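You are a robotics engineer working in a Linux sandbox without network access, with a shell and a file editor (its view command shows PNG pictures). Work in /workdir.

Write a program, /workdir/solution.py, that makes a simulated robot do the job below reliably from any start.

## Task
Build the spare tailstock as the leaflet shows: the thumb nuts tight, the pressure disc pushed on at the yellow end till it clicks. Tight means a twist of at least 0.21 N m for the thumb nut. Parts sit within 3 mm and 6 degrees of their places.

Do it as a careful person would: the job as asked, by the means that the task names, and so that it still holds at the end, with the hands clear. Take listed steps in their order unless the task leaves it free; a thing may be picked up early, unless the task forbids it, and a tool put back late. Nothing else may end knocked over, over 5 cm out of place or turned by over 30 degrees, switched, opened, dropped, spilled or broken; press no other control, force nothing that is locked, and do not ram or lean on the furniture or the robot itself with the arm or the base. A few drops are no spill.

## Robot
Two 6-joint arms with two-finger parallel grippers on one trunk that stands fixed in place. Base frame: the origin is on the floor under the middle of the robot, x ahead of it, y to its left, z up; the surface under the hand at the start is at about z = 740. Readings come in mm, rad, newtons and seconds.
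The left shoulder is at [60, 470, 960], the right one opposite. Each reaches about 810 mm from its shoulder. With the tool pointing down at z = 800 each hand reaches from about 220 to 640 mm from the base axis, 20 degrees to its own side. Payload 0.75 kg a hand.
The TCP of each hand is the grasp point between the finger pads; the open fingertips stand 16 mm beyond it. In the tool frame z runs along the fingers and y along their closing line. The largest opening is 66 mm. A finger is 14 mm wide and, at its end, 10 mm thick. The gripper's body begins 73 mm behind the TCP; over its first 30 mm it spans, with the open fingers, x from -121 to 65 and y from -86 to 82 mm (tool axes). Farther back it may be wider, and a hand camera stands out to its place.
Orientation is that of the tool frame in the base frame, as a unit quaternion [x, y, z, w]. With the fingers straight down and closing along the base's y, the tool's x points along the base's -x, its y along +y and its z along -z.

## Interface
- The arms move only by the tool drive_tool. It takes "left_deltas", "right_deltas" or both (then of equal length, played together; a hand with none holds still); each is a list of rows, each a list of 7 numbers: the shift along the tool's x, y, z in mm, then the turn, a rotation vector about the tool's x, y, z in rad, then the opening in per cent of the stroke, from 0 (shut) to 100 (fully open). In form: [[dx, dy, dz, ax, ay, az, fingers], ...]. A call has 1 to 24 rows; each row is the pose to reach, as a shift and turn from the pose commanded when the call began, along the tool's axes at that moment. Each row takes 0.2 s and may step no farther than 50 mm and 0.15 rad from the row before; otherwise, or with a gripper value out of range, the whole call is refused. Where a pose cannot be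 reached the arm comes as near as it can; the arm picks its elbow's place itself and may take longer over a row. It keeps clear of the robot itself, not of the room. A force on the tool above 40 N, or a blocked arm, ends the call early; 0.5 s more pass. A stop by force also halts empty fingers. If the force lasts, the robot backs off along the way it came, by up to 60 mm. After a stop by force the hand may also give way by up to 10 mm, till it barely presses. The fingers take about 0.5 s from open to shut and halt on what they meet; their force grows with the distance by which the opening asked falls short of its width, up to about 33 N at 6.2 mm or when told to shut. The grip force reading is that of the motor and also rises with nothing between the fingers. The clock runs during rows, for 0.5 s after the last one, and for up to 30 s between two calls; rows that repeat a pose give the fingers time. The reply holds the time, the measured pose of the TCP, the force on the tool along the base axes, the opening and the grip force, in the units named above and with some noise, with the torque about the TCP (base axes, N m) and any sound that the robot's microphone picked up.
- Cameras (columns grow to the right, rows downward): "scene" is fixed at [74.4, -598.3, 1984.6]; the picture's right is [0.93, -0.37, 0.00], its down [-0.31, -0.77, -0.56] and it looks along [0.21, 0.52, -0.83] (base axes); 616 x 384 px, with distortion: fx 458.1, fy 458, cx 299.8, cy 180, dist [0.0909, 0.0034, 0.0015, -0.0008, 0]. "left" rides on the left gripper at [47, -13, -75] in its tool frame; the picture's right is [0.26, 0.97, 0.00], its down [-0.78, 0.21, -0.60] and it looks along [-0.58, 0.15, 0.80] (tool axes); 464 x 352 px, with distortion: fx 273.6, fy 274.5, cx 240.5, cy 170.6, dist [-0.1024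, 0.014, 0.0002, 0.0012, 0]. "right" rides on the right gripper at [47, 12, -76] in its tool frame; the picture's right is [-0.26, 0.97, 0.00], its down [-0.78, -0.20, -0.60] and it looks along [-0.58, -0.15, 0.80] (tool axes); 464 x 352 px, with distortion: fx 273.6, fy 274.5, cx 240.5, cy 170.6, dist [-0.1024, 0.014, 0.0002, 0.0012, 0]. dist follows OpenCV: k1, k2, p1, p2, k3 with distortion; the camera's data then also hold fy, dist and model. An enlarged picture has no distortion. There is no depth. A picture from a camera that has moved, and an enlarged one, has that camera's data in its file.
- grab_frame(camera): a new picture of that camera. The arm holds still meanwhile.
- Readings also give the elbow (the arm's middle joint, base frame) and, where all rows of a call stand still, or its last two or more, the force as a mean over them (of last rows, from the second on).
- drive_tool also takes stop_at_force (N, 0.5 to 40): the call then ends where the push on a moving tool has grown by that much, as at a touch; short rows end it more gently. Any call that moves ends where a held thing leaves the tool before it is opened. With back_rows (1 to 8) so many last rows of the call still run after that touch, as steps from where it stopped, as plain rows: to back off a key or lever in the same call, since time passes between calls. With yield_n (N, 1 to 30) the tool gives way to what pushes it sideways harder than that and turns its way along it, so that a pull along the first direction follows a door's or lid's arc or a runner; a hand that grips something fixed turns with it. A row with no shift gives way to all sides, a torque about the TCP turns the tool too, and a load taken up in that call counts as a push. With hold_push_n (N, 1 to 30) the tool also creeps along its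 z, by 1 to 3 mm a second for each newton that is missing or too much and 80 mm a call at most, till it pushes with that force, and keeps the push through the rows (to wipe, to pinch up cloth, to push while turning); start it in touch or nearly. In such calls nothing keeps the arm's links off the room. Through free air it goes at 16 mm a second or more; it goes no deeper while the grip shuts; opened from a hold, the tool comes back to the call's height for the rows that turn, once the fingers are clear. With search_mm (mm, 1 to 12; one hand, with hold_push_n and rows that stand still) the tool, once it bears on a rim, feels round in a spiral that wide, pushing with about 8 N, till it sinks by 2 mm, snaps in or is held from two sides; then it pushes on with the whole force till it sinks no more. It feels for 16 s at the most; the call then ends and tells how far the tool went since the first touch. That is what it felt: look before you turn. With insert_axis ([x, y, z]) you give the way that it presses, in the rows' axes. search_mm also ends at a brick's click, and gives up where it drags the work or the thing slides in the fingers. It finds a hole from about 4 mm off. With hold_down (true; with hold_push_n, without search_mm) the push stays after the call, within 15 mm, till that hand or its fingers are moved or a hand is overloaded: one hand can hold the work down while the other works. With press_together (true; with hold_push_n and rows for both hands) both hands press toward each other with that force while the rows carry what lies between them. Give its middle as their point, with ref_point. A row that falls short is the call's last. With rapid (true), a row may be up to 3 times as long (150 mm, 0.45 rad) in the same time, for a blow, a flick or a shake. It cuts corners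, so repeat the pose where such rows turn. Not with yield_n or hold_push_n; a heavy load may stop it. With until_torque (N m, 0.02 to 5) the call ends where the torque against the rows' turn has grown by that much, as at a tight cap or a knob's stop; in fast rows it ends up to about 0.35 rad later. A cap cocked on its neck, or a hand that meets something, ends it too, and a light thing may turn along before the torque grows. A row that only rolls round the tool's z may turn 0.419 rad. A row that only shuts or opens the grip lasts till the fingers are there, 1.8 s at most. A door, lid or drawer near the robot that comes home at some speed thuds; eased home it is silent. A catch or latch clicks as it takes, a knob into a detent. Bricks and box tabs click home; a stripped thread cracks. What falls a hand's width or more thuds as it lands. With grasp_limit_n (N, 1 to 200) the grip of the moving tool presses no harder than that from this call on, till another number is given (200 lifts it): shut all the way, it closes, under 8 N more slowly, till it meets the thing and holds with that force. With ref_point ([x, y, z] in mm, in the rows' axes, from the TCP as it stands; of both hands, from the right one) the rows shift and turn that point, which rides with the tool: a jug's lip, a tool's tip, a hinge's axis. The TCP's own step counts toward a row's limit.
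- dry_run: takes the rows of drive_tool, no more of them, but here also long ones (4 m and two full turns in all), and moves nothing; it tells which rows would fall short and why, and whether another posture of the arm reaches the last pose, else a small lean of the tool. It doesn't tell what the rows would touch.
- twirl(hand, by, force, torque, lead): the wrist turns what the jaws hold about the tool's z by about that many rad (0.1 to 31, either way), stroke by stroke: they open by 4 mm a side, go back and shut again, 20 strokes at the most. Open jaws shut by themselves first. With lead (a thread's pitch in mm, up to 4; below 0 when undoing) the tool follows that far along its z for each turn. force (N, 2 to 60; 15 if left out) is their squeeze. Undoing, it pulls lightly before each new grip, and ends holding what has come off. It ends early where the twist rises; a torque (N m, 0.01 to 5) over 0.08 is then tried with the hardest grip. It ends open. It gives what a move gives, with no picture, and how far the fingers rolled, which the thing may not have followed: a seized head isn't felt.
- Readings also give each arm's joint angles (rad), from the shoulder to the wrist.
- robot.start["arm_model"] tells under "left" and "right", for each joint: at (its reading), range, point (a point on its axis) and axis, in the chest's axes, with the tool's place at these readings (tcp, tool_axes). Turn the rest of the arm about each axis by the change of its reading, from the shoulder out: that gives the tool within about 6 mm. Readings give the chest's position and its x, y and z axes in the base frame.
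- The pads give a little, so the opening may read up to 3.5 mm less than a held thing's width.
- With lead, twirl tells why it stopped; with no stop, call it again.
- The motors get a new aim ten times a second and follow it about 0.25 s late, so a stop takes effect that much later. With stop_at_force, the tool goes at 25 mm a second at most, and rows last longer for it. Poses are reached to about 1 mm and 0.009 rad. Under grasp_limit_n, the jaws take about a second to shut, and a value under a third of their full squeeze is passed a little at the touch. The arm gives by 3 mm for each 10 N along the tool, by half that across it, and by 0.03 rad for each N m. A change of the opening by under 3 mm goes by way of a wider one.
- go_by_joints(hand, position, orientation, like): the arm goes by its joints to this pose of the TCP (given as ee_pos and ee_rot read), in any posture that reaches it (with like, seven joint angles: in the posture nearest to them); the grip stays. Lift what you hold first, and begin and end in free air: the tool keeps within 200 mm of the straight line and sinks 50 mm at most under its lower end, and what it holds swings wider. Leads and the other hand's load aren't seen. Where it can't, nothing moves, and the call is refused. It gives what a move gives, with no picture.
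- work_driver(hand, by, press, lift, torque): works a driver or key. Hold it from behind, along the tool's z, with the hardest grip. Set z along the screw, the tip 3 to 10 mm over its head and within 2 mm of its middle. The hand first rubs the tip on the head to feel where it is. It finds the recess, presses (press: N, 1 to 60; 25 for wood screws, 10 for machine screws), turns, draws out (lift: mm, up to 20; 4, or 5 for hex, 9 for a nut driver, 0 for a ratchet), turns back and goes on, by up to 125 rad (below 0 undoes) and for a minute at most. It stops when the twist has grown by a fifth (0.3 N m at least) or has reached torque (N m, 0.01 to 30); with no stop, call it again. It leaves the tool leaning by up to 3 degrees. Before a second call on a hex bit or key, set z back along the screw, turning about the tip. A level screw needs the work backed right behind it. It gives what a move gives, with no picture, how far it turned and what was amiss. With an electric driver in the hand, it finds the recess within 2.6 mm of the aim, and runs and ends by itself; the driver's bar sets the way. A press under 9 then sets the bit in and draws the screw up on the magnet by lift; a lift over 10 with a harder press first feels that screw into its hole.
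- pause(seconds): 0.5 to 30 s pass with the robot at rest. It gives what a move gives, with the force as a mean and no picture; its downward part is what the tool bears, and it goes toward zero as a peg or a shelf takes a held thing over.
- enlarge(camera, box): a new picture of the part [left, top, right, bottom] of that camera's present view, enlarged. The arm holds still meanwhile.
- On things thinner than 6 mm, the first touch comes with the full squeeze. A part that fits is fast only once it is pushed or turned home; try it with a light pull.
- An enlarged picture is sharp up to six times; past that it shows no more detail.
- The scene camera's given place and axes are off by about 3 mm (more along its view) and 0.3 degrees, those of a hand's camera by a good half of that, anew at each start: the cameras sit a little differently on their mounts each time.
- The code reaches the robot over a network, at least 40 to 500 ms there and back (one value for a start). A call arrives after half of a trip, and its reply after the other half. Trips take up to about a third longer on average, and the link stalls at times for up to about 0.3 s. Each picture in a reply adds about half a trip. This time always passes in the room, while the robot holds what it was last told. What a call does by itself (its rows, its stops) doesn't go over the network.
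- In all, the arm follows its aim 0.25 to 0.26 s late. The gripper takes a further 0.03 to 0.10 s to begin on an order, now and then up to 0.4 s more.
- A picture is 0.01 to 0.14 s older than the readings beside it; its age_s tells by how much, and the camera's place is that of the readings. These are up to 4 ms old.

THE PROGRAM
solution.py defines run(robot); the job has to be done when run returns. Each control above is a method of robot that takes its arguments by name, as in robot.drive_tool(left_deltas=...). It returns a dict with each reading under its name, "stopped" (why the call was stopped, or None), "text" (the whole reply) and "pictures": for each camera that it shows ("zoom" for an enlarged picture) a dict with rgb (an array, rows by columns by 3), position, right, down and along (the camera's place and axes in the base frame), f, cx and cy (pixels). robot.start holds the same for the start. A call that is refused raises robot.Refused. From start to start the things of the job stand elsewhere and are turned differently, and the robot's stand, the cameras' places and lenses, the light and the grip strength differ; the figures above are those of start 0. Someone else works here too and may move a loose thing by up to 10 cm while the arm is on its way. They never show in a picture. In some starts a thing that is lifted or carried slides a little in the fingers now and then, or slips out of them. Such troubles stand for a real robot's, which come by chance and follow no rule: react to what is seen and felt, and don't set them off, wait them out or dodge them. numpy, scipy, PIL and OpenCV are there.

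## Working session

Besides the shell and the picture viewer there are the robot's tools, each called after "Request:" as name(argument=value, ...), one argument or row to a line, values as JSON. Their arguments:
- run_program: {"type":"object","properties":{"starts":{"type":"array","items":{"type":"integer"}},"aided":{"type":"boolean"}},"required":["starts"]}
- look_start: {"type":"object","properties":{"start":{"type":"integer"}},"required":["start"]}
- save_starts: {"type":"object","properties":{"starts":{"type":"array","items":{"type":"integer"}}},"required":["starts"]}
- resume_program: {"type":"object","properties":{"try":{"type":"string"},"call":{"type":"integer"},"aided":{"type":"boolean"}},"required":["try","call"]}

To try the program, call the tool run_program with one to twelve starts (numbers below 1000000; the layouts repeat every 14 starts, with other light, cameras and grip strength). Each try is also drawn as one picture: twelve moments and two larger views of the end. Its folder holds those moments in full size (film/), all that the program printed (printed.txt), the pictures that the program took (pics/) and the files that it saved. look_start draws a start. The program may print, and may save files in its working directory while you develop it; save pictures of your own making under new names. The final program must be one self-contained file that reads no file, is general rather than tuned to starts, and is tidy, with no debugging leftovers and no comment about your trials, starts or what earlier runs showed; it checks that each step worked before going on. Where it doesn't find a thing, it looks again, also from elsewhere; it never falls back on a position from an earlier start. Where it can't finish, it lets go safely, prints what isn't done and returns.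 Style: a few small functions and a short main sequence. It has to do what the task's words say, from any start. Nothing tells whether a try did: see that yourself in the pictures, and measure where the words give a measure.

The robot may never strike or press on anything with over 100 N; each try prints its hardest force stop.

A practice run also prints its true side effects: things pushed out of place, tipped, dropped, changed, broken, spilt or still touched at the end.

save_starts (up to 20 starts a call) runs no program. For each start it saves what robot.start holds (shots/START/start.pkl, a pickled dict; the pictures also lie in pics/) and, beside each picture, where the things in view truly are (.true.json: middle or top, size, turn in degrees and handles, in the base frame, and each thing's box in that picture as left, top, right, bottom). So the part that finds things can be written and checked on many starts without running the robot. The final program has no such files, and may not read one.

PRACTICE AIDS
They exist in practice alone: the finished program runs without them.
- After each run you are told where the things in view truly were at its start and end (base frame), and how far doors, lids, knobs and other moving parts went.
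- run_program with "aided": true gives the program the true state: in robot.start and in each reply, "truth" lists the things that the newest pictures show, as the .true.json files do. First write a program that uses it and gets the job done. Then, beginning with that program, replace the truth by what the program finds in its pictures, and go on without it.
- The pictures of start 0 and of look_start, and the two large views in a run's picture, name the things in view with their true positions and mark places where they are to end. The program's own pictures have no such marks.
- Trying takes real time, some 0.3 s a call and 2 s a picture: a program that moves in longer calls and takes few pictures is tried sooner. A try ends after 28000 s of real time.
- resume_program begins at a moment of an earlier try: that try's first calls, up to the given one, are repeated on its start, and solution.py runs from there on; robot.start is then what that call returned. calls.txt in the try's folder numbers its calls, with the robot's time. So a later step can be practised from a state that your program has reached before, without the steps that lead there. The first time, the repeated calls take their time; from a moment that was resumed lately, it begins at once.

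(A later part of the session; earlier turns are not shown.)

```bash
cd /workdir; cat src/e_bench.py src/f_find.py
```

```text
# ------------------------------------------------------------------ the bench and its cameras

class Camera(Body):
    def __init__(self, bench, name):
        super().__init__(bench.belief)
        self.robot, self.name, self.first = bench.robot, name, bench.robot.start['pictures'][name]
        self.size, self.colour = np.array(self.first['rgb'].shape[1::-1]), None

    def pixels(self, points):
        """Where points lie in the camera's own, distorted picture."""
        points = apply(inv(self.pose), points)
        plane = (points[:, :2] / points[:, 2:].clip(1)).clip(-1.2, 1.2)
        plane *= 1 + self.first['dist'][0] * norm(plane)[:, None] ** 2
        return project(lens_of(self.first), np.c_[plane, np.ones(len(plane))])

    def picture(self, points=None):
        """An enlarged picture that holds these points, as far as they are in view; else the whole view."""
        low, high = np.zeros(2), self.size
        if points is not None:
            pixels = self.pixels(points).clip(0, self.size)
            half = self.size * np.clip((np.ptp(pixels, axis=0) / self.size).max(), 1 / 6, 1) / 2
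            middle = ((pixels.min(0) + pixels.max(0)) / 2).clip(half, self.size - half)
            low, high = middle - half, middle + half
        corners = np.r_[low, high].round().astype(int).tolist()
        picture = self.robot.enlarge(camera=self.name, box=corners)['pictures']['zoom']
        if self.colour is None:
            self.colour = bench_colour(picture)
        frame = self.pose
        return dict(picture, position=frame[:3, 3], right=frame[:3, 0], down=frame[:3, 1], along=frame[:3, 2])

    def look(self, thing=None):
        """A new view, narrowed to a thing if one is given."""
        points = thing and apply(thing.pose, thing.kind.corners + 8 * unit(thing.kind.corners - thing.kind.centre))
        return View(self.picture(points), self)


class Bench:
    """The robot, the things on the bench and all that is known of them."""

    def __init__(self, robot):
        self.robot, self.belief, self.parking, self.front = robot, Belief(), False, None
        self.decoys, self.mishaps, self.upset = [], [], set()
        self.things = [Body(self.belief, kind) for kind in KINDS for _ in range(kind.count)]
        self.plate = self.things[0]
        self.camera = Camera(self, 'scene')
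        self.camera.put(frame_of(self.camera.first), np.zeros(6))
        self.arms = [Arm(self, side) for side in ('left', 'right')]

    def known(self, *kinds):
        return [thing for thing in self.things if thing.local is not None and thing.kind in (kinds or KINDS)]

    def missing(self, *kinds):
        return [thing for thing in self.things if thing.local is None and thing.kind in kinds]

    def lying(self, *kinds):
        """The known parts that are neither held nor built in."""
        return [thing for thing in self.known(*kinds) if not thing.parent and thing.kind not in FIXTURES]

    def letdowns(self, point):
        """How often a part has seemed to be at this point, to no avail."""
        return sum(norm(spot - point) < 30 for spot in self.decoys)

    def nearer_arm(self, point):
        return min(self.arms, key=lambda arm: norm(point - arm.shoulder))

    def solids(self, but=None):
        placed = [(thing.kind, thing.pose) for thing in self.known() if thing is not but]
        return placed + [solid for arm in self.arms if arm is not but for solid in arm.solids()]

    def cloud(self, but=None):
        """Points on all that a hand has to keep clear of."""
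        return np.vstack([DECK_EDGE, *(apply(thing.pose, thing.kind.cloud) for thing in self.known() if thing is not but)])

    def fit(self, view, body, **options):
        return fit(view, body, self.solids(but=body), **options)

    def measure(self, view, body, spread, mover=None):
        """Fit a body after a move, its own or another's, of about this size or several times as much.

        Tells whether the body was found.
        """
        belief = self.belief
        tries = [(0.5, belief.mean, belief.cov)]
        for scale in (1, 5, 10):
            belief.mean, belief.cov = tries[0][1].copy(), tries[0][2].copy()
            (mover or body).loosen(scale * spread)
            tries.append((self.fit(view, body, enough=0).share - scale / 250, belief.mean, belief.cov))
            if tries[-1][0] > 0.7:
                break
        merit, belief.mean, belief.cov = max(tries, key=lambda entry: entry[0])
        return merit > 0.5


# ------------------------------------------------------------------ finding things

NEAR, FAR = (180, -590), (730, 680)
LEAFLET = Solid(painted(UNSURE, box((215, 520), (-340, 340), (0, 1))))
PLATE_FACE = Solid(painted(STEEL, box((-74, 74), (-82, 94), (PLATE_TOP - 1, PLATE_TOP))))


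def from_above(pictures, camera, low, high):
    """The pictures of one camera, joined into a view straight down with one pixel to a millimetre of bench."""
    frame = frame_of(pictures[0])
    x, y, z = frame[:3, 3]
    joined = dict(position=[x, y, z], right=-Y, down=-X, along=-Z, f=z - TABLE, cx=high[1] - y, cy=high[0] - x)
    aim, size = inv(frame) @ frame_of(joined), (int(high[1] - low[1]), int(high[0] - low[0]))
    total, weight = np.zeros((size[1], size[0], 3), np.float32) + 0.001 * camera.colour, 0.001
    for picture in pictures:
        warp = lens_of(joined) @ aim[:3, :3].T @ np.linalg.inv(lens_of(picture))
        inner = np.pad(np.ones(np.subtract(picture['rgb'].shape[:2], 4), np.uint8), 2)
        if camera.parent:
            inner[covered(View(picture, camera), [(camera.parent.kind, camera.parent.pose)]) > 0] = 0
        share = cv2.warpPerspective(cv2.distanceTransform(inner, cv2.DIST_L1, 3), warp, size)[..., None] ** 2
        rgb = np.float32(picture['rgb'] / exposure(picture['rgb'], camera.colour))
        total, weight = total + share * cv2.warpPerspective(rgb, warp, size, flags=cv2.INTER_CUBIC), weight + share
    top = View(dict(joined, rgb=total / weight), camera, aim)
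    top.shown = weight[..., 0] > 0.01
    top.front = front_edge(top, int(high[0]) - np.arange(size[1]))
    return top


def front_edge(top, xs):
    """The x at which the bench ends toward the robot, or drops out of sight; xs are those of the view's rows."""
    floor = (top.shown & (top.light > -0.2)).sum(1) < 0.15 * top.shown.sum(1)
    return xs[floor & (xs <= 300)].max(initial=NEAR[0])


def draw_piece(canvas, pixels, value=1):
    if abs(pixels).max() < 8000:
        cv2.fillConvexPoly(canvas, cv2.convexHull(np.int32(pixels * 8)), value, shift=3)


def covered(view, solids, paints=range(8)):
    """The pixels that show these placed solids, or some of their paints, with a margin."""
    canvas = np.zeros(view.light.shape, np.float32)
    pieces = [(apply(placed, points), paint) for solid, placed in solids for points, paint in solid.pieces]
    for points, paint in sorted(pieces, key=lambda piece: piece[0][:, 2].max()):
        draw_piece(canvas, view.pixels(points), int(paint in paints))
    return cv2.dilate(canvas, np.ones((5, 5)))


def evidence_for(bench, view, kind):
    """How much each pixel looks like the kind, leaving out the floor and the things already known.

    Far behind the plate it counts less, as the leaflet's drawings look like parts.
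    Fallen steel may be dull, or lie on the plate; then it shows by its edges.
    """
    steel = np.max([ramp(view.cool, 0.08, 0.16), ramp(view.light, 0.15, 0.3), 0.5 * ramp(view.light, -0.1, -0.4)], 0)
    evidence = np.max([steel if paint == STEEL else view.tints[..., paint] for paint in kind.colours], 0)
    plates = [(PLATE, plate.pose) for plate in bench.known(PLATE)]
    weight = 1 - 0.65 * covered(view, [(LEAFLET, pose(T[:3, 3])) for _, T in plates])
    if STEEL not in kind.colours:
        return evidence * weight * (1 - covered(view, bench.solids(), [*kind.colours, DARK, UNSURE]))
    parts = covered(view, [(solid, placed) for solid, placed in bench.solids() if solid not in FIXTURES])
    bare = (1 - covered(view, plates)) * (1 - parts)
    evidence *= bare
    if kind in bench.upset:
        bare += covered(view, [(PLATE_FACE, bench.plate.pose)]) > parts + covered(view, plates, [SHINY])
        busy = ramp(norm(view.field(0)[0][..., 8:]), 0.2, 0.3) * cv2.erode(bare * view.shown, np.ones((5, 5)))
        evidence = np.maximum(evidence, cv2.morphologyEx(busy, cv2.MORPH_CLOSE, np.ones((13, 13))))
    edge = int(view.pixels(np.array([min(bench.front, view.front), 0, TABLE]))[1])
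    weight[max(edge, 0):] = 0.3 if view.camera.parent else 0
    weight[max(edge + 25, 0):] = 0
    return evidence * weight


def blobs(kind, evidence, count):
    """The middles of the likeliest blobs of the kind's size."""
    smooth = cv2.blur(cv2.blur(evidence, (kind.girth,) * 2), (int(kind.radius),) * 2)
    smooth -= cv2.blur(evidence, (int(4 * kind.radius),) * 2)
    for _ in range(count):
        _, strength, _, seed = cv2.minMaxLoc(smooth)
        if strength > 0.06:
            yield seed
        cv2.circle(smooth, seed, int(1.2 * kind.radius), 0, -1)


def matcher(view, kind, evidence):
    """A function that tells how well the kind's silhouette suits the evidence, and the pose nearby where it does best."""
    shrink = 1 + kind.girth // 14 + (kind.radius > 50)
    small = cv2.resize(evidence, None, None, 1 / shrink, 1 / shrink, cv2.INTER_AREA)
    back, reach = inv(view.frame), int((0.4 * kind.radius + 6) / shrink)

    def match(placed):
        pixels = (project(view.lens, apply(back @ placed, kind.vertices)).clip(-300, 1500) + 0.5) / shrink - 0.5
        corner = np.int32(pixels.min(0)) - 2
        size = np.int32(pixels.max(0)) + 4 - corner
        mask = np.zeros(size[::-1], np.float32)
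        for piece in np.split(pixels - corner, kind.splits):
            draw_piece(mask, piece)
        around = cv2.warpAffine(small, np.c_[np.eye(2), reach - corner], (size + 2 * reach).tolist())
        _, score, _, at = cv2.minMaxLoc(cv2.matchTemplate(around, mask, cv2.TM_CCOEFF))
        scale = shrink * apply(back @ placed, kind.centre)[2] / view.lens[0, 0]
        return score / mask.var() / mask.size, shifted(placed, scale * np.array([reach - at[1], reach - at[0], 0]))

    return match


def settled(fixtures, kind, placed):
    """The same pose, at the height of the bench or of the fixture that it is over."""
    middle, lift = apply(placed, kind.centre), 0
    for fixture, back in fixtures:
        if kind not in FIXTURES and (abs(apply(back, middle)[:2]) < fixture.vertices.max(0)[:2]).all():
            lift = PLATE_TOP if fixture is PLATE else 18 if kind is SPINDLE else 9
    return shifted(placed, Z * (TABLE + lift - kind.bottom(placed)))


def level_guesses(fixtures, view, kind, seed, match):
    """The poses on a level surface that suit a blob best, with their scores."""
    found = []
    for lie, span in kind.lies:
        spot = on_level(view.frame, view.lens, [seed], apply(lie, kind.centre)[2])[0] * [1, 1, 0]
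        headings = np.arange(0, max(span - 1e-3, 1e-3), HALF / (6 + 2 * int(kind.radius / 12)))
        tries = [match(settled(fixtures, kind, pose(spot, Z * heading) @ lie)) for heading in headings]
        found += [(score, settled(fixtures, kind, placed)) for i, (score, placed) in enumerate(tries)
                  if score >= max(tries[i - 1][0], tries[(i + 1) % len(tries)][0])]
    least = max(0.2, max(score for score, _ in found) * (0.5 if kind is NUT else 0.75))
    return [(score, placed, False) for score, placed in found if score > least]


def cells(points):
    return tuple(np.moveaxis(np.int32((points[..., :2] + [0, 700]) / 2).clip(0, [399, 699]), -1, 0))


def terrain(cloud):
    """The height of the bench and of all that stands on it, without thin pins."""
    ground = np.full((400, 700), TABLE)
    np.maximum.at(ground, cells(cloud), cloud[:, 2])
    return cv2.erode(cv2.dilate(ground, np.ones((5, 5))), np.ones((9, 9)))


def odd_guesses(ground, view, kind, seed, match):
    """The poses at any tilt, resting on whatever is there, that suit a blob best, with their scores."""
    eye = view.frame[:3, 3]
    heights = np.linspace(TABLE, min(TABLE + 110, (TABLE + eye[2]) / 2), 45)[:, None]

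    def tried(placed, turn):
        middle = apply(placed, kind.centre)
        placed = pose(turn=turn) @ shifted(placed, -middle)
        middles = eye + (middle - eye) * (heights - eye[2]) / (middle[2] - eye[2])
        points = middles[:, None] + apply(placed, kind.samples)
        free = np.r_[False, (points[:, :, 2] > ground[cells(points)] - 2).all(1)[:-1], True]
        return match(shifted(placed, middles[RANDOM.choice(np.flatnonzero(free[1:] > free[:-1]))]))

    start = pose(on_level(view.frame, view.lens, [seed], TABLE)[0] - kind.centre)
    tries = [tried(start, turn) for turn in any_turns(400)]
    for best in sorted(tries, key=lambda entry: -entry[0])[:14]:
        for stir in np.geomspace(0.3, 0.08, 24):
            best = max(best, tried(best[1], stir * RANDOM.normal(size=3)), key=lambda entry: entry[0])
        if best[0] > 0.25:
            yield *best, True


def guesses(bench, fixtures, view, kind):
    """Poses at which a missing thing may be, as (score, pose, whether it lies oddly); a fallen one may lie anyhow."""
    evidence = evidence_for(bench, view, kind)
    match, seeds = matcher(view, kind, evidence), list(blobs(kind, evidence, 2 * len(bench.missing(kind)) + 2))
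    for (fixture, back), turn in product(fixtures, (0, HALF)):
        if fixture is STAND and kind in ON_STAND:
            yield 0.45, inv(back) @ turned(Z, turn) @ pose(ON_STAND[kind], ON_SIDE), False
    for seed in seeds:
        yield from level_guesses(fixtures, view, kind, seed, match)
    if kind in bench.upset:
        ground, seat = terrain(bench.cloud()), next(seat for seat in SEATS if not seat.thing)
        for seed in seeds[:3]:
            yield from odd_guesses(ground, view, kind, seed, match)
        for out in (0, *seat.entries) if seat.kind is kind else ():
            placed = bench.plate.pose @ shifted(seat.pose, out * seat.way)
            yield match(placed)[0] + 0.3, placed, True


def trial(bench, view, thing, placed, odd):
    """How well a missing thing would suit a view near this pose; a few edges prove less than many."""
    result = bench.fit(view, thing.put(placed, loose(4, 0.15) if odd else flat(5, 0.15, 0.5)), enough=2)
    result.middle, result.odd, thing.local = apply(result.pose, thing.kind.centre), odd, None
    result.proof = result.share - 6 / (result.seen + 1)
    return result


def likeliest(bench, view, thing, rivals):
    """The one of these guesses that stands up best to a close view, or else a tumbled pose at the same spot."""
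    trials = [trial(bench, view, thing, rival.pose, rival.odd) for rival in rivals[:8]]
    if max(result.proof for result in trials) < 0.53 and STEEL in thing.kind.colours:
        middle, centred = rivals[0].middle, shifted(rivals[0].pose, -rivals[0].middle)
        trials += [trial(bench, view, thing, pose(middle, turn) @ centred, True) for turn in any_turns(30)]
    return max(trials, key=lambda result: result.proof - result.odd / 15)


def confirmed(bench, fixtures, view, thing, rivals):
    """Take a thing to lie at the first of some guesses; if it may have fallen, an enlarged picture has the last word."""
    best, by_hand = rivals[0], bool(view.camera.parent)
    if by_hand and thing.kind in bench.upset:
        view = view.camera.look(thing.put(best.pose, np.zeros(6)))
        best = likeliest(bench, view, thing, rivals)
        if best.proof < 0.48:
            return False
    resting = settled(fixtures, thing.kind, best.pose)
    thing.put(best.pose if best.odd or best.pose[2, 3] > resting[2, 3] + 6 else resting, flat(7, 0.03, 0.3)).odd = best.odd
    if by_hand:
        thing.loosen(loose(5, 0.1) if best.odd else flat(20, 0.2, 0))
        bench.fit(view, thing, enough=0, search=False)
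    return True


def find(bench, top, kind, view=None, hints=()):
    """Look for the missing things of a kind in a view from above; a finer view of the same moment may judge."""
    missing, view, ranked, found, refuted = bench.missing(kind), view or top, [], [], []
    fixtures = [(thing.kind, inv(thing.pose)) for thing in bench.known(*FIXTURES)]
    for score, placed, odd in [*hints, *guesses(bench, fixtures, top, kind)] if missing else []:
        guess = trial(bench, view, missing[0], placed, odd)
        doubt = bench.letdowns(guess.middle) / 6 + ramp(min(bench.front, top.front) - guess.middle[0], 10, 25) + odd / 10
        guess.merit = guess.share + score / 2 - doubt
        ranked.append(guess)
    ranked.sort(key=lambda guess: -guess.merit)
    for guess in ranked:
        rivals = [guess, *(other for other in ranked if other is not guess and norm(other.middle - guess.middle) < 15)]
        taken = any(norm(thing.centre - guess.middle) < 15 if thing.parent
                    else norm(top.pixels(thing.centre) - top.pixels(guess.middle)) < 25 for thing in bench.known(kind))
        taken |= len(refuted) > 4 or any(norm(middle - guess.middle) < 8 for middle in refuted)
        if missing and guess.merit > (0.68 if kind in FIXTURES else 0.8) and not taken:
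            if confirmed(bench, fixtures, view, missing[0], rivals):
                found.append(missing.pop(0))
            else:
                refuted.append(guess.middle)
    return found


def survey(bench):
    """With the arms aside, look for all missing things with the fixed camera."""
    for arm in bench.arms:
        arm.park()
    tiles = [box((x - 145, x + 145), (y - 170, y + 170), [TABLE]) for x in (325, 585) for y in (-420, -110, 200, 510)]
    top = from_above([bench.camera.picture(tile) for tile in tiles], bench.camera, NEAR, FAR)
    bench.front = top.front
    for kind in KINDS:
        find(bench, top, kind)
```

```bash
cd /workdir; cat src/d_arm.py; cat src/b_parts.py; cat build.sh; cat mk.sh
```

```text
# ------------------------------------------------------------------ the arms

UPPER, FORE, WRIST, KINK = np.hypot(300, 59.55), 300.0, 199.7, np.arctan2(59.55, 300)
LINKS = [(np.eye(4), Z), (np.eye(4), Y), (pose((59.55, 0, 300), -HALF / 2 * Y), Y),
         (pose(200 * X), X), (pose(100 * X), Y), (pose(104.7 * X), X)]
FLANGE = pose(95 * X, HALF / 2 * Y)
LIMITS = np.array([[-2.9, -1.7, 0.1, -2.9, 0.25, -2.9], [2.9, 1.17, 2.6, 2.9, 2.1, 2.9]])
FULL_REACH, CLEAR_HEIGHT = 601, TABLE + 125
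EASY_BURDEN, FULL_BURDEN = 1130, 1205
DOWN = turned(Y, HALF)


class Trouble(Exception):
    """Something that keeps a step from being done."""


class Slipped(Exception):
    """The held part has left the fingers."""


def link_frames(shoulder, q):
    """The frames of the six links and of the tool."""
    frames = [pose(shoulder)]
    for (link, axis), angle in zip(LINKS, q):
        frames.append(frames[-1] @ link @ turned(axis, angle))
    return np.array([*frames[1:], frames[-1] @ FLANGE])


def solve(shoulder, T):
    """Joint angles for one or many tool poses, or as near as the arm reaches, and the reach that each asks for."""
    wrist = T[..., :3, 3] - WRIST * T[..., :3, 2] - shoulder
    reach, waist = norm(wrist), np.arctan2(wrist[..., 1], wrist[..., 0])
    bend = np.arccos((reach.clip(50, FULL_REACH) ** 2 - UPPER ** 2 - FORE ** 2) / (2 * UPPER * FORE))
    lean = np.arccos(wrist[..., 2] / reach) - np.arctan2(FORE * np.sin(bend), UPPER + FORE * np.cos(bend))
    outward = np.stack([np.cos(waist), np.sin(waist), 0 * waist], -1)
    along = np.sin(lean + bend)[..., None] * outward + np.cos(lean + bend)[..., None] * Z
    across = np.cross(Z, outward)
    M = np.stack([along, across, np.cross(along, across)], -2) @ T[..., :3, :3]
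    return np.stack([waist, lean - KINK, bend + KINK, np.arctan2(M[..., 1, 2], -M[..., 2, 2]),
                     np.arccos(M[..., 0, 2].clip(-1, 1)), np.arctan2(M[..., 0, 1], -M[..., 0, 0])], -1), reach


def levers(q):
    """How far the elbow, the wrist and the tool stand out from the shoulder."""
    _, lean, bend, roll, pitch, _ = np.moveaxis(q, -1, 0)
    hand_out = np.cos(pitch) * np.sin(lean + bend) + np.sin(pitch) * np.cos(roll) * np.cos(lean + bend)
    return np.cumsum([UPPER * np.sin(lean + KINK), FORE * np.sin(lean + bend), WRIST * hand_out], 0)


def burden(q, mass):
    """The moment (kg mm) that the shoulder bears with this mass in the hand."""
    elbow, wrist, tool = levers(q)
    return 0.86 * elbow + 0.84 * wrist + (0.37 + mass) * tool


def pieces_of(six, shift, turn):
    return int(max(norm(six[:3]) / shift, norm(six[3:]) / turn)) + 1


def straight(start, end, step=35):
    """Poses along a straight way, without the first."""
    way = twist(inv(start) @ end)
    count = pieces_of(way, step, 0.1)
    return [start @ untwist(way * (k + 1) / count) for k in range(count)]


class Arm:
    """One arm: where its tool truly is, and moves that allow for the errors and the friction of its joints."""

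    def __init__(self, bench, side):
        self.bench, self.robot, self.belief, self.side = bench, bench.robot, bench.belief, side
        self.sign = 1 if side == 'left' else -1
        self.shoulder, self.senses = np.array([60, 470 * self.sign, 960]), [-self.sign, 1, 1, -self.sign, 1, -self.sign]
        self.offsets, self.slack = self.belief.free.pop(), self.belief.free.pop()
        self.belief.renew(self.offsets, np.full(6, 0.035))
        self.q, self.opening, self.held, self.parked, self.clicked = np.zeros(6), 100, None, False, False
        self.learnt, self.doubt = np.zeros(15), np.diag(np.repeat([3, 0.004, 0.002], [3, 6, 6]) ** 2)
        self.read(self.robot.start)
        self.lose_command()
        picture = self.robot.start['pictures'][side]
        self.camera = Camera(bench, side).put(inv(self.pose) @ frame_of(picture), loose(2, 0.005), self)

    def read(self, reply):
        q = np.delete(reply[f'{self.side}_joint angles'], 2) * self.senses
        self.belief.renew(self.slack, np.full(6, 0.002), 0.97 * np.exp(-norm(q - self.q) / 0.4))
        self.q, self.width, self.reply = q, reply[f'{self.side}_gripper_width'], reply

    @property
    def error(self):
        return self.belief.mean[self.offsets] + self.belief.mean[self.slack]

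    @property
    def frames(self):
        return cached_frames(tuple(self.shoulder), tuple(self.q + self.error))

    @property
    def pose(self):
        return self.frames[-1]

    @property
    def centre(self):
        return self.pose[:3, 3]

    @property
    def kind(self):
        return hand(round(self.width * 2) / 2)

    @property
    def mass(self):
        return MASS[self.held.kind] if self.held else 0

    @property
    def torque(self):
        """The twist with which the wrist turns the hand about its own axis."""
        return -self.pose[:3, 2] @ self.reply[f'{self.side}_moment']

    def solids(self):
        return [(self.kind, self.pose), (UPPER_ARM, self.frames[1]), (FOREARM, self.frames[2])]

    def motion(self, about):
        axes = np.array([frame[:3, :3] @ axis for frame, (_, axis) in zip(self.frames, LINKS)])
        out = np.zeros((6, len(self.belief.mean)))
        out[:, self.offsets] = out[:, self.slack] = np.c_[np.cross(axes, about - self.frames[:6, :3, 3]), axes].T
        return out

    def loosen(self, spread):
        self.belief.cov[self.slack, self.slack] += np.diag(np.square(spread))

    def joints(self, T):
        """The readings at which the tool is truly at this pose."""
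        return solve(self.shoulder, np.array(T))[0] - self.error

    def aim(self, q, way=0):
        """The command that brings the joints to these readings when they move that way (1, -1, or 0 at rest)."""
        elbow, _, tool = levers(q)
        sag = np.array([0, 0.031 * burden(q, 1.8 * self.mass) - 1, 5 + 0.033 * self.mass * (tool - elbow), 0, 2, 0]) / 1000
        friction = np.array([2.5, 7.5 + 0.015 * burden(q, self.mass), 9, 3, 5, 3]) / 1000
        shift, lift, drag = np.split(self.learnt, [3, 9])
        return shifted(link_frames(self.shoulder, q - sag + lift + way * (friction + drag))[-1], shift)

    def learn(self, miss, way, distance):
        """Put the miss of the joints down to a shift of the aim, to their sag and to their friction."""
        J = self.motion(self.centre)[:, self.offsets]
        miss, causes = J @ miss, np.c_[np.eye(6, 3), J, J * way]
        noise = np.diag(loose(0.7, 0.004) ** 2) + (J * np.where(way, 0.001, 0.01) ** 2) @ J.T
        jump = max(miss[:3] @ miss[:3] - 9, 0.05)
        self.doubt += np.diag(np.repeat([jump, 0.002 ** 2 * min(distance, 1), 0.0002 ** 2], [3, 6, 6]))
        gain = self.doubt @ causes.T @ np.linalg.inv(causes @ self.doubt @ causes.T + noise)
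        self.learnt, self.doubt = self.learnt - gain @ miss, self.doubt - gain @ causes @ self.doubt

    def lose_command(self):
        self.command, self.adrift = self.aim(self.q), True

    def regain_command(self):
        """Rise a little, in free air, and so make the commanded pose a known one again."""
        q = self.joints(shifted(self.pose, 25 * Z)).clip(*LIMITS)
        T, like = self.aim(q), np.insert(q * self.senses, 2, 0).tolist()
        try:
            self.read(self.robot.go_by_joints(hand=self.side, position=T[:3, 3].tolist(), like=like,
                                              orientation=Rotation.from_matrix(T[:3, :3]).as_quat().tolist()))
            self.command, self.adrift = T, False
        except self.robot.Refused:
            pass

    def send(self, commands, **options):
        """Go through commanded poses, in rows as short as they need to be."""
        rows = []
        for T in commands:
            last = rows[-1] if rows else self.command
            way = twist(inv(last) @ T)
            count = pieces_of(way, 48, 0.14)
            rows += [last @ untwist(way * (k + 1) / count) for k in range(count)]
        return self.play(rows, **options)

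    def play(self, rows, **options):
        """Play rows, given as commanded poses; tells whether they ran to their end."""
        for first in range(0, len(rows), 24):
            deltas = [[*twist(inv(self.command) @ T).tolist(), self.opening] for T in rows[first:first + 24]]
            try:
                self.read(self.robot.drive_tool(**{f'{self.side}_deltas': deltas}, **options))
            except self.robot.Refused:
                return False
            self.command, self.parked = rows[first:first + 24][-1], False
            self.clicked |= 'snap' in self.reply['text'] or 'click' in self.reply['text']
            self.adrift |= 'out of reach' in self.reply['text'] or self.q[4] < 0
            short = 'out of reach' in self.reply['text'] and norm((self.command - self.aim(self.q))[:3, 3]) > 15
            if self.reply['stopped']:
                self.command, self.adrift = link_frames(self.shoulder, self.q)[-1], True
            elif short:
                self.lose_command()
            if self.held and (self.width < 8 or 'left the tool' in self.reply['text']):
                raise Slipped
            if self.reply['stopped'] or short:
                return False
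        return True

    def paced(self, path):
        """The path within the joints' ranges, in shorter steps where the shoulder lifts near its strength."""
        out = [self.q]
        for q in np.clip(path, *LIMITS):
            stride = 0.008 + 0.0004 * max(FULL_BURDEN - burden(q, self.mass), 0)
            out += list(np.linspace(out[-1], q, int(max(out[-1][1] - q[1], 0) / stride) + 2)[1:])
        return out[1:]

    def follow(self, path, learn=True, **options):
        """Go through these joint readings, leading each joint by its friction, and come to rest without strain."""
        path = self.paced(path)
        steps = np.diff([self.q, *path], axis=0)
        ways = np.sign(steps) * (abs(steps) > 0.001 / len(path))
        commands = [self.aim(q, way) for q, way in zip(path, ways)]
        done = self.send([*commands, commands[-1], self.aim(path[-1])], **options)
        miss, distance = self.q - path[-1], abs(steps).sum(0).max()
        if done and learn and abs(miss).max() < 0.1:
            self.learn(miss, ways[-1], distance)
        return done

    def line(self, *poses, step=20, **options):
        legs = [straight(a, b, step) for a, b in zip([self.pose, *poses], poses)]
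        return self.follow(self.joints(sum(legs, [])), **options)

    def settle(self, T, way, within):
        """Come to a pose in free air along a way; if it is missed sideways, draw back and come again."""
        for attempt in range(4):
            if not self.line(*[shifted(T, -8 * way)] * bool(attempt), T, step=5):
                return False
            if norm(np.cross(self.centre - T[:3, 3], way)) < within * (1 + attempt / 4):
                break
        return True

    def raised(self, T):
        """This pose, lifted till the hand clears all that stands on the bench.

        A part would tumble and roll far after a high fall, so it goes only as high as the things near it need.
        """
        points, level = apply(T, self.kind.vertices), CLEAR_HEIGHT
        if self.held:
            points = np.vstack([points, apply(T @ inv(self.pose) @ self.held.pose, self.held.kind.samples)])
            cloud = self.bench.cloud(but=self.held)[::7]
            ground = (cloud[:, 2:] - np.maximum(cdist(cloud[:, :2], points[:, :2]) - 45, 0)).max(0)
            level = np.minimum(ground.clip(TABLE + 20) + 22 + 40 * self.mass, CLEAR_HEIGHT)
        return shifted(T, Z * max(0, (level - points[:, 2]).max()))

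    def travel(self, T):
        """Go to a pose with the other arm out of the way; after a stop, try once more, higher up."""
        for other in self.bench.arms:
            if other is not self and not other.parked and not self.bench.parking:
                other.park()
        return self.cross(T, 0) or self.cross(T, 40)

    def cross(self, T, extra):
        """Go up, over and down to a pose; where the hand has to turn, it does so away from the leaflet."""
        if self.adrift and (self.raised(self.pose)[2, 3] < self.centre[2] + 5 or self.line(self.raised(self.pose))):
            self.regain_command()
        ends = [shifted(self.raised(end), extra * Z) for end in (self.pose, T)]
        turning = norm(twist(inv(self.pose) @ T)[3:]) > 0.4 or norm(self.centre - T[:3, 3]) > 200
        inner = [shifted(end, X * min(0, 500 - end[0, 3]) * turning) for end in ends]
        first, last = self.joints(inner)
        count = int(max(abs(last - first) / [0.075, 0.09, 0.12, 0.12, 0.12, 0.11])) + 1
        over = [link_frames(self.shoulder, q + self.error)[-1] for q in np.linspace(first, last, count + 1)]
        legs = [(self.pose, ends[0]), (ends[0], inner[0]), (inner[1], ends[1]), (ends[1], T)]
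        up, back, out, down = [straight(a, b) if norm((a - b)[:3, 3]) > 1 else [] for a, b in legs]
        return self.follow(self.joints([*up, *map(self.raised, back + over[1:] + out), *down]))

    def park(self):
        """Go aside to where the arm hides least of the bench from the fixed camera."""
        def hiding(T):
            points = link_frames(self.shoulder, solve(self.shoulder, T)[0])[[1, 2, 4, 6], :3, 3]
            points = np.linspace(points[:-1], points[1:], 5).reshape(-1, 3)
            eye = self.bench.camera.pose[:3, 3]
            spots = eye + (points - eye) * (eye[2] - TABLE) / np.maximum(eye[2] - points[:, 2:], 50)
            return np.maximum(0, 110 - (abs(spots[:, :2] - [450, 40]) - [230, 560]).max(1)).sum()

        poses = [pose(self.shoulder, Z * self.sign * waist) @ pose((out, 0, -40)) @ DOWN
                 for waist, out in product((0.8, 1.1, 1.4, 1.7), (300, 380, 460))]
        self.bench.parking = True
        self.travel(min(poses, key=hiding))
        self.bench.parking, self.parked = False, True

    def sweep(self, T, way, radius):
        """Bear lightly toward a pose that something blocks, and circle about it, so that the load finds its way."""
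        across = unit(np.cross(way, X))
        angles = np.linspace(0, 1.25 * FULL, 21)[:, None]
        circle = np.minimum(1, 0.35 + angles / 2) * (np.cos(angles) * across + np.sin(angles) * np.cross(way, across))
        self.follow(self.joints([shifted(T, radius * shift) for shift in circle]), learn=False)

    def roll(self, angle, step, **options):
        """Turn the hand about its own axis; tells whether it ran to its end."""
        count = int(abs(angle) / step) + 1
        return self.play([self.command @ turned(Z, angle * (k + 1) / count) for k in range(count)], **options)

    def grip(self, width):
        self.opening = float(np.clip(100 * width / STROKE, 0, 100))
        self.send([self.command] * 3)


cached_frames = lru_cache(8)(link_frames)


# ------------------------------------------------------------------ the things on the bench

TABLE = 740.0
GREEN, GOLD, WOOD, DARK, STEEL, BORE, SHINY, UNSURE, NOTHING = *range(8), -1
STUDS = [(x, y) for y in (50, -50) for x in (45, -45)]
PLATE_TOP, STUD_TOP, AXIS = 15.3, 81.7, 52.3


def painted(paint, *pieces):
    return [(points, paint) for points in pieces]


def plate_pieces():
    studs = [lathe([(3.9, 5), (3.9, STUD_TOP - 0.9), (3, STUD_TOP)], at, 12) for at in STUDS]
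    bolts = [lathe([(6.3, 5), (6.3, 21)], (x, 86.7), 12) for x in (-62, 62)]
    return (painted(STEEL, box((-79.8, 79.8), (-87.6, 100), (0, PLATE_TOP))) + painted(SHINY, *studs, *bolts)
            + painted(GOLD, box((-79.8, 79.8), (-103.8, -87.6), (0, PLATE_TOP))))


def stud_holes(top):
    return painted(DARK, *both_sides(lathe([(4.9, -0.02), (4.9, top + 0.02)], (45, 0), 16)))


def block_pieces():
    foot = prism([(-70, 0), (70, 0), (70, 11.2), (60, 15.5), (-60, 15.5), (-70, 11.2)], (-14, 14))
    tower = prism([(18.3, 5), (60, 5), (60, 15.5), (58, 42), (20.1, 42), (18.3, 39.4)], (-14, 14))
    return painted(GREEN, foot, box((-19, 19), (-14, 14), (5, 19.7)), *both_sides(tower)) + stud_holes(42)


def shell_pieces():
    bore = [(10.65 * np.cos(a), 20.8 - 10.65 * np.sin(a)) for a in np.linspace(0, np.pi, 9)]
    bed = [prism([p, q, (p[0], 3.7), (q[0], 3.7)], (-18.6, 18.6)) for p, q in zip(bore, bore[1:])]
    cheek = prism([(10.65, 0), (19.15, 0), (23, 3.85), (23, 20.8), (10.65, 20.8)], (14.7, 18.6))
    flange = [*both_sides(cheek), box((-11, 11), (14.7, 18.6), (0, 5))]
    wall = box((10.65, 17.15), (-15, 15), (3.7, 20.8))
    return painted(GOLD, *bed, *both_sides(wall), *flange, *[p * [1, -1, 1] for p in flange])


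def cap_pieces():
    ear = box((18, 58), (-14, 14), (0, 13.7))
    crown = prism([(36 * np.sin(a), 36 * np.cos(a) - 6) for a in np.radians(range(-60, 61, 15))], (-14, 14))
    nipple = [lathe([(r, 25), (r, top)], sides=12) for r, top in ((3.45, 32.3), (2.3, 37.4))]
    return painted(GREEN, *both_sides(ear), crown) + painted(GOLD, *nipple) + stud_holes(13.7)


def nut_pieces():
    return (painted(STEEL, lathe([(8.4, 0), (8.4, 20)]), lathe([(13.6, 15), (13.6, 27)]))
            + painted(BORE, lathe([(5.1, -0.02), (5.1, 27.02)], sides=16)))


def spindle_pieces():
    collars = [lathe([(14, z - 4), (15, z - 3), (15, z + 3), (14, z + 4)]) for z in (-10.5, 41.5)]
    shaft = [lathe([(5.5, -92), (7, -90), (7, -70)]), lathe([(10, -76), (10, 92)])]
    return painted(DARK, *collars) + painted(SHINY, *shaft)


def disc_pieces():
    rim = lathe([(27, -11.5), (28, -10.5), (28, -0.5), (27, 0.5)], sides=32)
    return (painted(DARK, rim, lathe([(17, -3), (17, 17.5)], sides=32))
            + painted(STEEL, lathe([(15, -9), (15, -13.5), (11.2, -17.5)]))
            + painted(BORE, lathe([(8.7, 15), (8.7, 17.52)], sides=16)))


def board_pieces():
    pegs = [lathe([(3, 2), (3, 17)], (0, y), 8) for y in (-75, -25, 25, 75)]
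    return painted(WOOD, box((-25, 25), (-100, 100), (0, 9))) + painted(UNSURE, *pegs)


FOUND, SET, BOTH = 1, 2, 3


class Kind(Solid):
    """A sort of thing: its shape and colours, how it may lie, and how it may be held.

    A lie is (tilt, span of distinct headings, whether a thing may be found so, set down so, or both).
    A hold is (point between the pads, how far beyond the TCP that point is, closing direction, width, cost).
    """

    def __init__(self, name, pieces, count, colours, lies, holds=(), folds=2):
        super().__init__(pieces)
        self.name, self.count, self.colours, self.holds = name, count, colours, holds
        self.girth = int(np.sort(np.ptp(self.vertices, axis=0))[1] / 2)
        self.symmetries = np.array([turned(Z, FULL * k / folds) for k in range(folds)])
        tilted = [pose(turn=tilt) @ pose(-self.centre) for tilt, _, _ in lies]
        lies = [(shifted(T, Z * (TABLE - self.bottom(T))), *lie[1:]) for T, lie in zip(tilted, lies)]
        self.lies, self.rests = ([(T, span) for T, span, use in lies if use & wanted] for wanted in (FOUND, SET))


UPRIGHT, FLIPPED, ON_SIDE, ON_END, TOPPLING = 0 * X, HALF * X, -HALF / 2 * X, HALF / 2 * Y, -0.735 * HALF * X
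PLATE = Kind('plate', plate_pieces(), 1, [STEEL, GOLD], [(UPRIGHT, FULL, FOUND)])
STAND = Kind('spindle rest', painted(WOOD, box((-30, 30), (-150, 150), (0, 9))), 1, [WOOD], [(UPRIGHT, HALF, FOUND)])
BOARD = Kind('nut board', board_pieces(), 1, [WOOD], [(UPRIGHT, HALF, FOUND)])
BLOCK = Kind('block', block_pieces(), 2, [GREEN],
             [(UPRIGHT, HALF, BOTH), (ON_SIDE, FULL, BOTH), (FLIPPED, HALF, FOUND), (TOPPLING, FULL, SET)],
             [((0, 0, 13), 8, Y, 28, 0), *[((x, 0, 32), 8, X, 40.5, 3) for x in (-38.7, 38.7)],
              *[((x, 0, 21), 8, closing, 42, 9) for x in (-28, 28) for closing in (Z, -Z)]])
CAP = Kind('cap', cap_pieces(), 2, [GREEN],
           [(UPRIGHT, HALF, BOTH), (ON_SIDE, FULL, FOUND), (0.47 * ON_SIDE, FULL, SET), (TOPPLING, FULL, SET)],
           [((0, 0, 25.5), 9, Y, 28, 0), *[((x, 0, 12), 10, Y, 28, 6 + abs(x) / 10) for x in (-45, -22, 22, 45)],
            *[((x, -9.5, 6.85), 12, closing, 13.7, 3) for x in (-43, 43) for closing in (Z, -Z)]])
SHELL = Kind('shell', shell_pieces(), 4, [GOLD],
             [(UPRIGHT, HALF, BOTH), (FLIPPED, HALF, BOTH), (ON_SIDE, FULL, BOTH), (ON_END, FULL, BOTH)],
             [((0, 0, 10.5), 9, Y, 37.2, 0), ((0, 0, 7), 9, X, 34.3, 0), ((0, 0, 12), 9, X, 34.3, 0.2),
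              ((0, 0, 5.5), 10, X, 34.3, 0.3),
              *[((x, 0, z), 10, Y, 37.2, 3) for x in (-12, 12) for z in (7, 13.8)],
              *[((0, y, z), 10, X, 46, 4) for y in (-13, 13) for z in (7, 13.8)]])
DISC = Kind('disc', disc_pieces(), 1, [STEEL], [(ON_SIDE, FULL, BOTH), (UPRIGHT, 0, FOUND), (FLIPPED, 0, BOTH)],
            [((0, 0, -5.5), 10, X, 56, 0)], 36)
SPINDLE = Kind('spindle', spindle_pieces(), 1, [STEEL], [(ON_SIDE, FULL, BOTH)], [((0, 0, 8), 8, X, 20, 0)], 36)
NUT = Kind('nut', nut_pieces(), 4, [STEEL],
           [(UPRIGHT, 0, BOTH), (FLIPPED, 0, FOUND), (ON_SIDE, FULL, BOTH), (0.79 * ON_SIDE, FULL, FOUND)],
           [((0, 0, 23.5), 8, X, 27.2, 0), ((0, 0, 20), 10, X, 27.2, 0.3), ((0, 0, 4), 10, X, 16.8, 0.5)], 24)
MASS = {BLOCK: 0.3, CAP: 0.15, SHELL: 0.1, DISC: 0.18, SPINDLE: 0.48, NUT: 0.07}
ON_STAND = {SPINDLE: (0, 44, 33), DISC: (0, -117, 37)}
FIXTURES = [PLATE, STAND, BOARD]
KINDS = [*FIXTURES, BLOCK, CAP, SHELL, DISC, SPINDLE, NUT]

STROKE = 66.1


@lru_cache
def hand(width, padded=False):
    """The hand in the tool's frame, open by this much; padded, with room to spare round the fingertips."""
    finger = np.vstack([box((-1.3, 8.4), (0, 2.4), [15.6]), box((-15.8, 16.6), (3.9, 20), [-25])])
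    if padded:
        finger = np.vstack([finger, box((-7, 8.4), (0, 10), [15.6])])
    knuckle = np.vstack([box((-16.5, 17.5), (3, 21), [-24]), box((-26, 31), (4, 28), (-43, -57)),
                         box((-21, 22), (5, 28), [-72])])
    palm = [box((-22, 22), (-84, 84), (-102, -72)), box((-40, 24), (-25, 25), (-205, -100)),
            box((20, 66), (-27, 27), (-92, -66)),
            prism([(-40, -135), (-90, -135), (-127, -110), (-113, -86), (-40, -100)], (-24, 24))]
    solid = Solid(painted(DARK, *both_sides(finger + Y * width / 2, 1))
                  + painted(UNSURE, *both_sides(knuckle + Y * width / 2, 1), *palm))
    solid.sharp[:] = False
    return solid


UPPER_ARM = Solid(painted(UNSURE, box((-45, 45), (-50, 50), (-100, 240)), box((-45, 105), (-60, 60), (230, 345))))
FOREARM = Solid(painted(UNSURE, box((-45, 320), (-45, 45), (-35, 35))))
DECK_EDGE = box((180, 155), range(-600, 601, 8), (836, 810))


class Seat:
    """A place in the tailstock: its pose on the plate and the way that a part comes from.

    entries: how far out along that way the part meets something; home: how far it slides on by itself;
    play: how far aside it may then be; on: seats that it has to suit; tries: what to do while it is stopped at an
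    entry, as the radius of a circle to feel round, or 0 to draw back and come again.
    """

    def __init__(self, name, kind, place, tilt=UPRIGHT, way=Z, entries=(), home=2.5, play=2.8, tries=(3.5, 5), on=()):
        self.name, self.kind, self.pose, self.way = name, kind, pose(place, tilt), way
        self.entries, self.home, self.play, self.tries, self.on = entries, home, play, tries, on
        self.thing, self.failed = None, []


BLOCKS = [Seat('a block', BLOCK, (0, y, PLATE_TOP), entries=[66.4]) for y in (-50, 50)]
LOWER = [Seat('a lower shell', SHELL, (0, y, AXIS - 20.8), entries=[25.8], on=[below])
         for y, below in zip((-50, 50), BLOCKS)]
SHAFT = Seat('the spindle', SPINDLE, (0, -15.5, AXIS), ON_SIDE, entries=[15], on=LOWER)
UPPER_SHELLS = [Seat('an upper shell', SHELL, (0, y, AXIS + 20.8), FLIPPED, entries=[15, 5], on=[below],
                     tries=(0, 0, 0, 0, 3)) for y, below in zip((-50, 50), BLOCKS)]
CAPS = [Seat('a cap', CAP, (0, y, 58.3), entries=[23.4, 14.8], on=[below]) for y, below in zip((-50, 50), UPPER_SHELLS)]
NUTS = [Seat('a thumb nut', NUT, (x, y, 72), entries=[9.7], home=8.8, play=1.5, tries=(0, 0, 0, 2.5))
        for x, y in STUDS]
END = Seat('the pressure disc', DISC, (0, -108.5, AXIS), ON_SIDE, -Y, entries=[13], home=9.5, tries=[2], on=[SHAFT])
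SEATS = [*BLOCKS, *LOWER, SHAFT, *UPPER_SHELLS, *CAPS, *NUTS, END]
#!/bin/bash
# dev build: library only
cd /workdir; cat src/[a-z]_*.py > lib.py
#!/bin/bash
# usage: mk.sh STOP_AT [state file] [experiment file]
cd /workdir; ./build.sh
cat lib.py dev_tail.py > solution.py
echo "STOP_AT = ${1:-99}" >> solution.py
if [ -n "$2" ] && [ "$2" != "-" ]; then echo "RESUME = '$(base64 -w0 $2)'" >> solution.py; else echo "RESUME = None" >> solution.py; fi
if [ -n "$3" ]; then cat $3 >> solution.py; fi
python3 -c "import solution"
```

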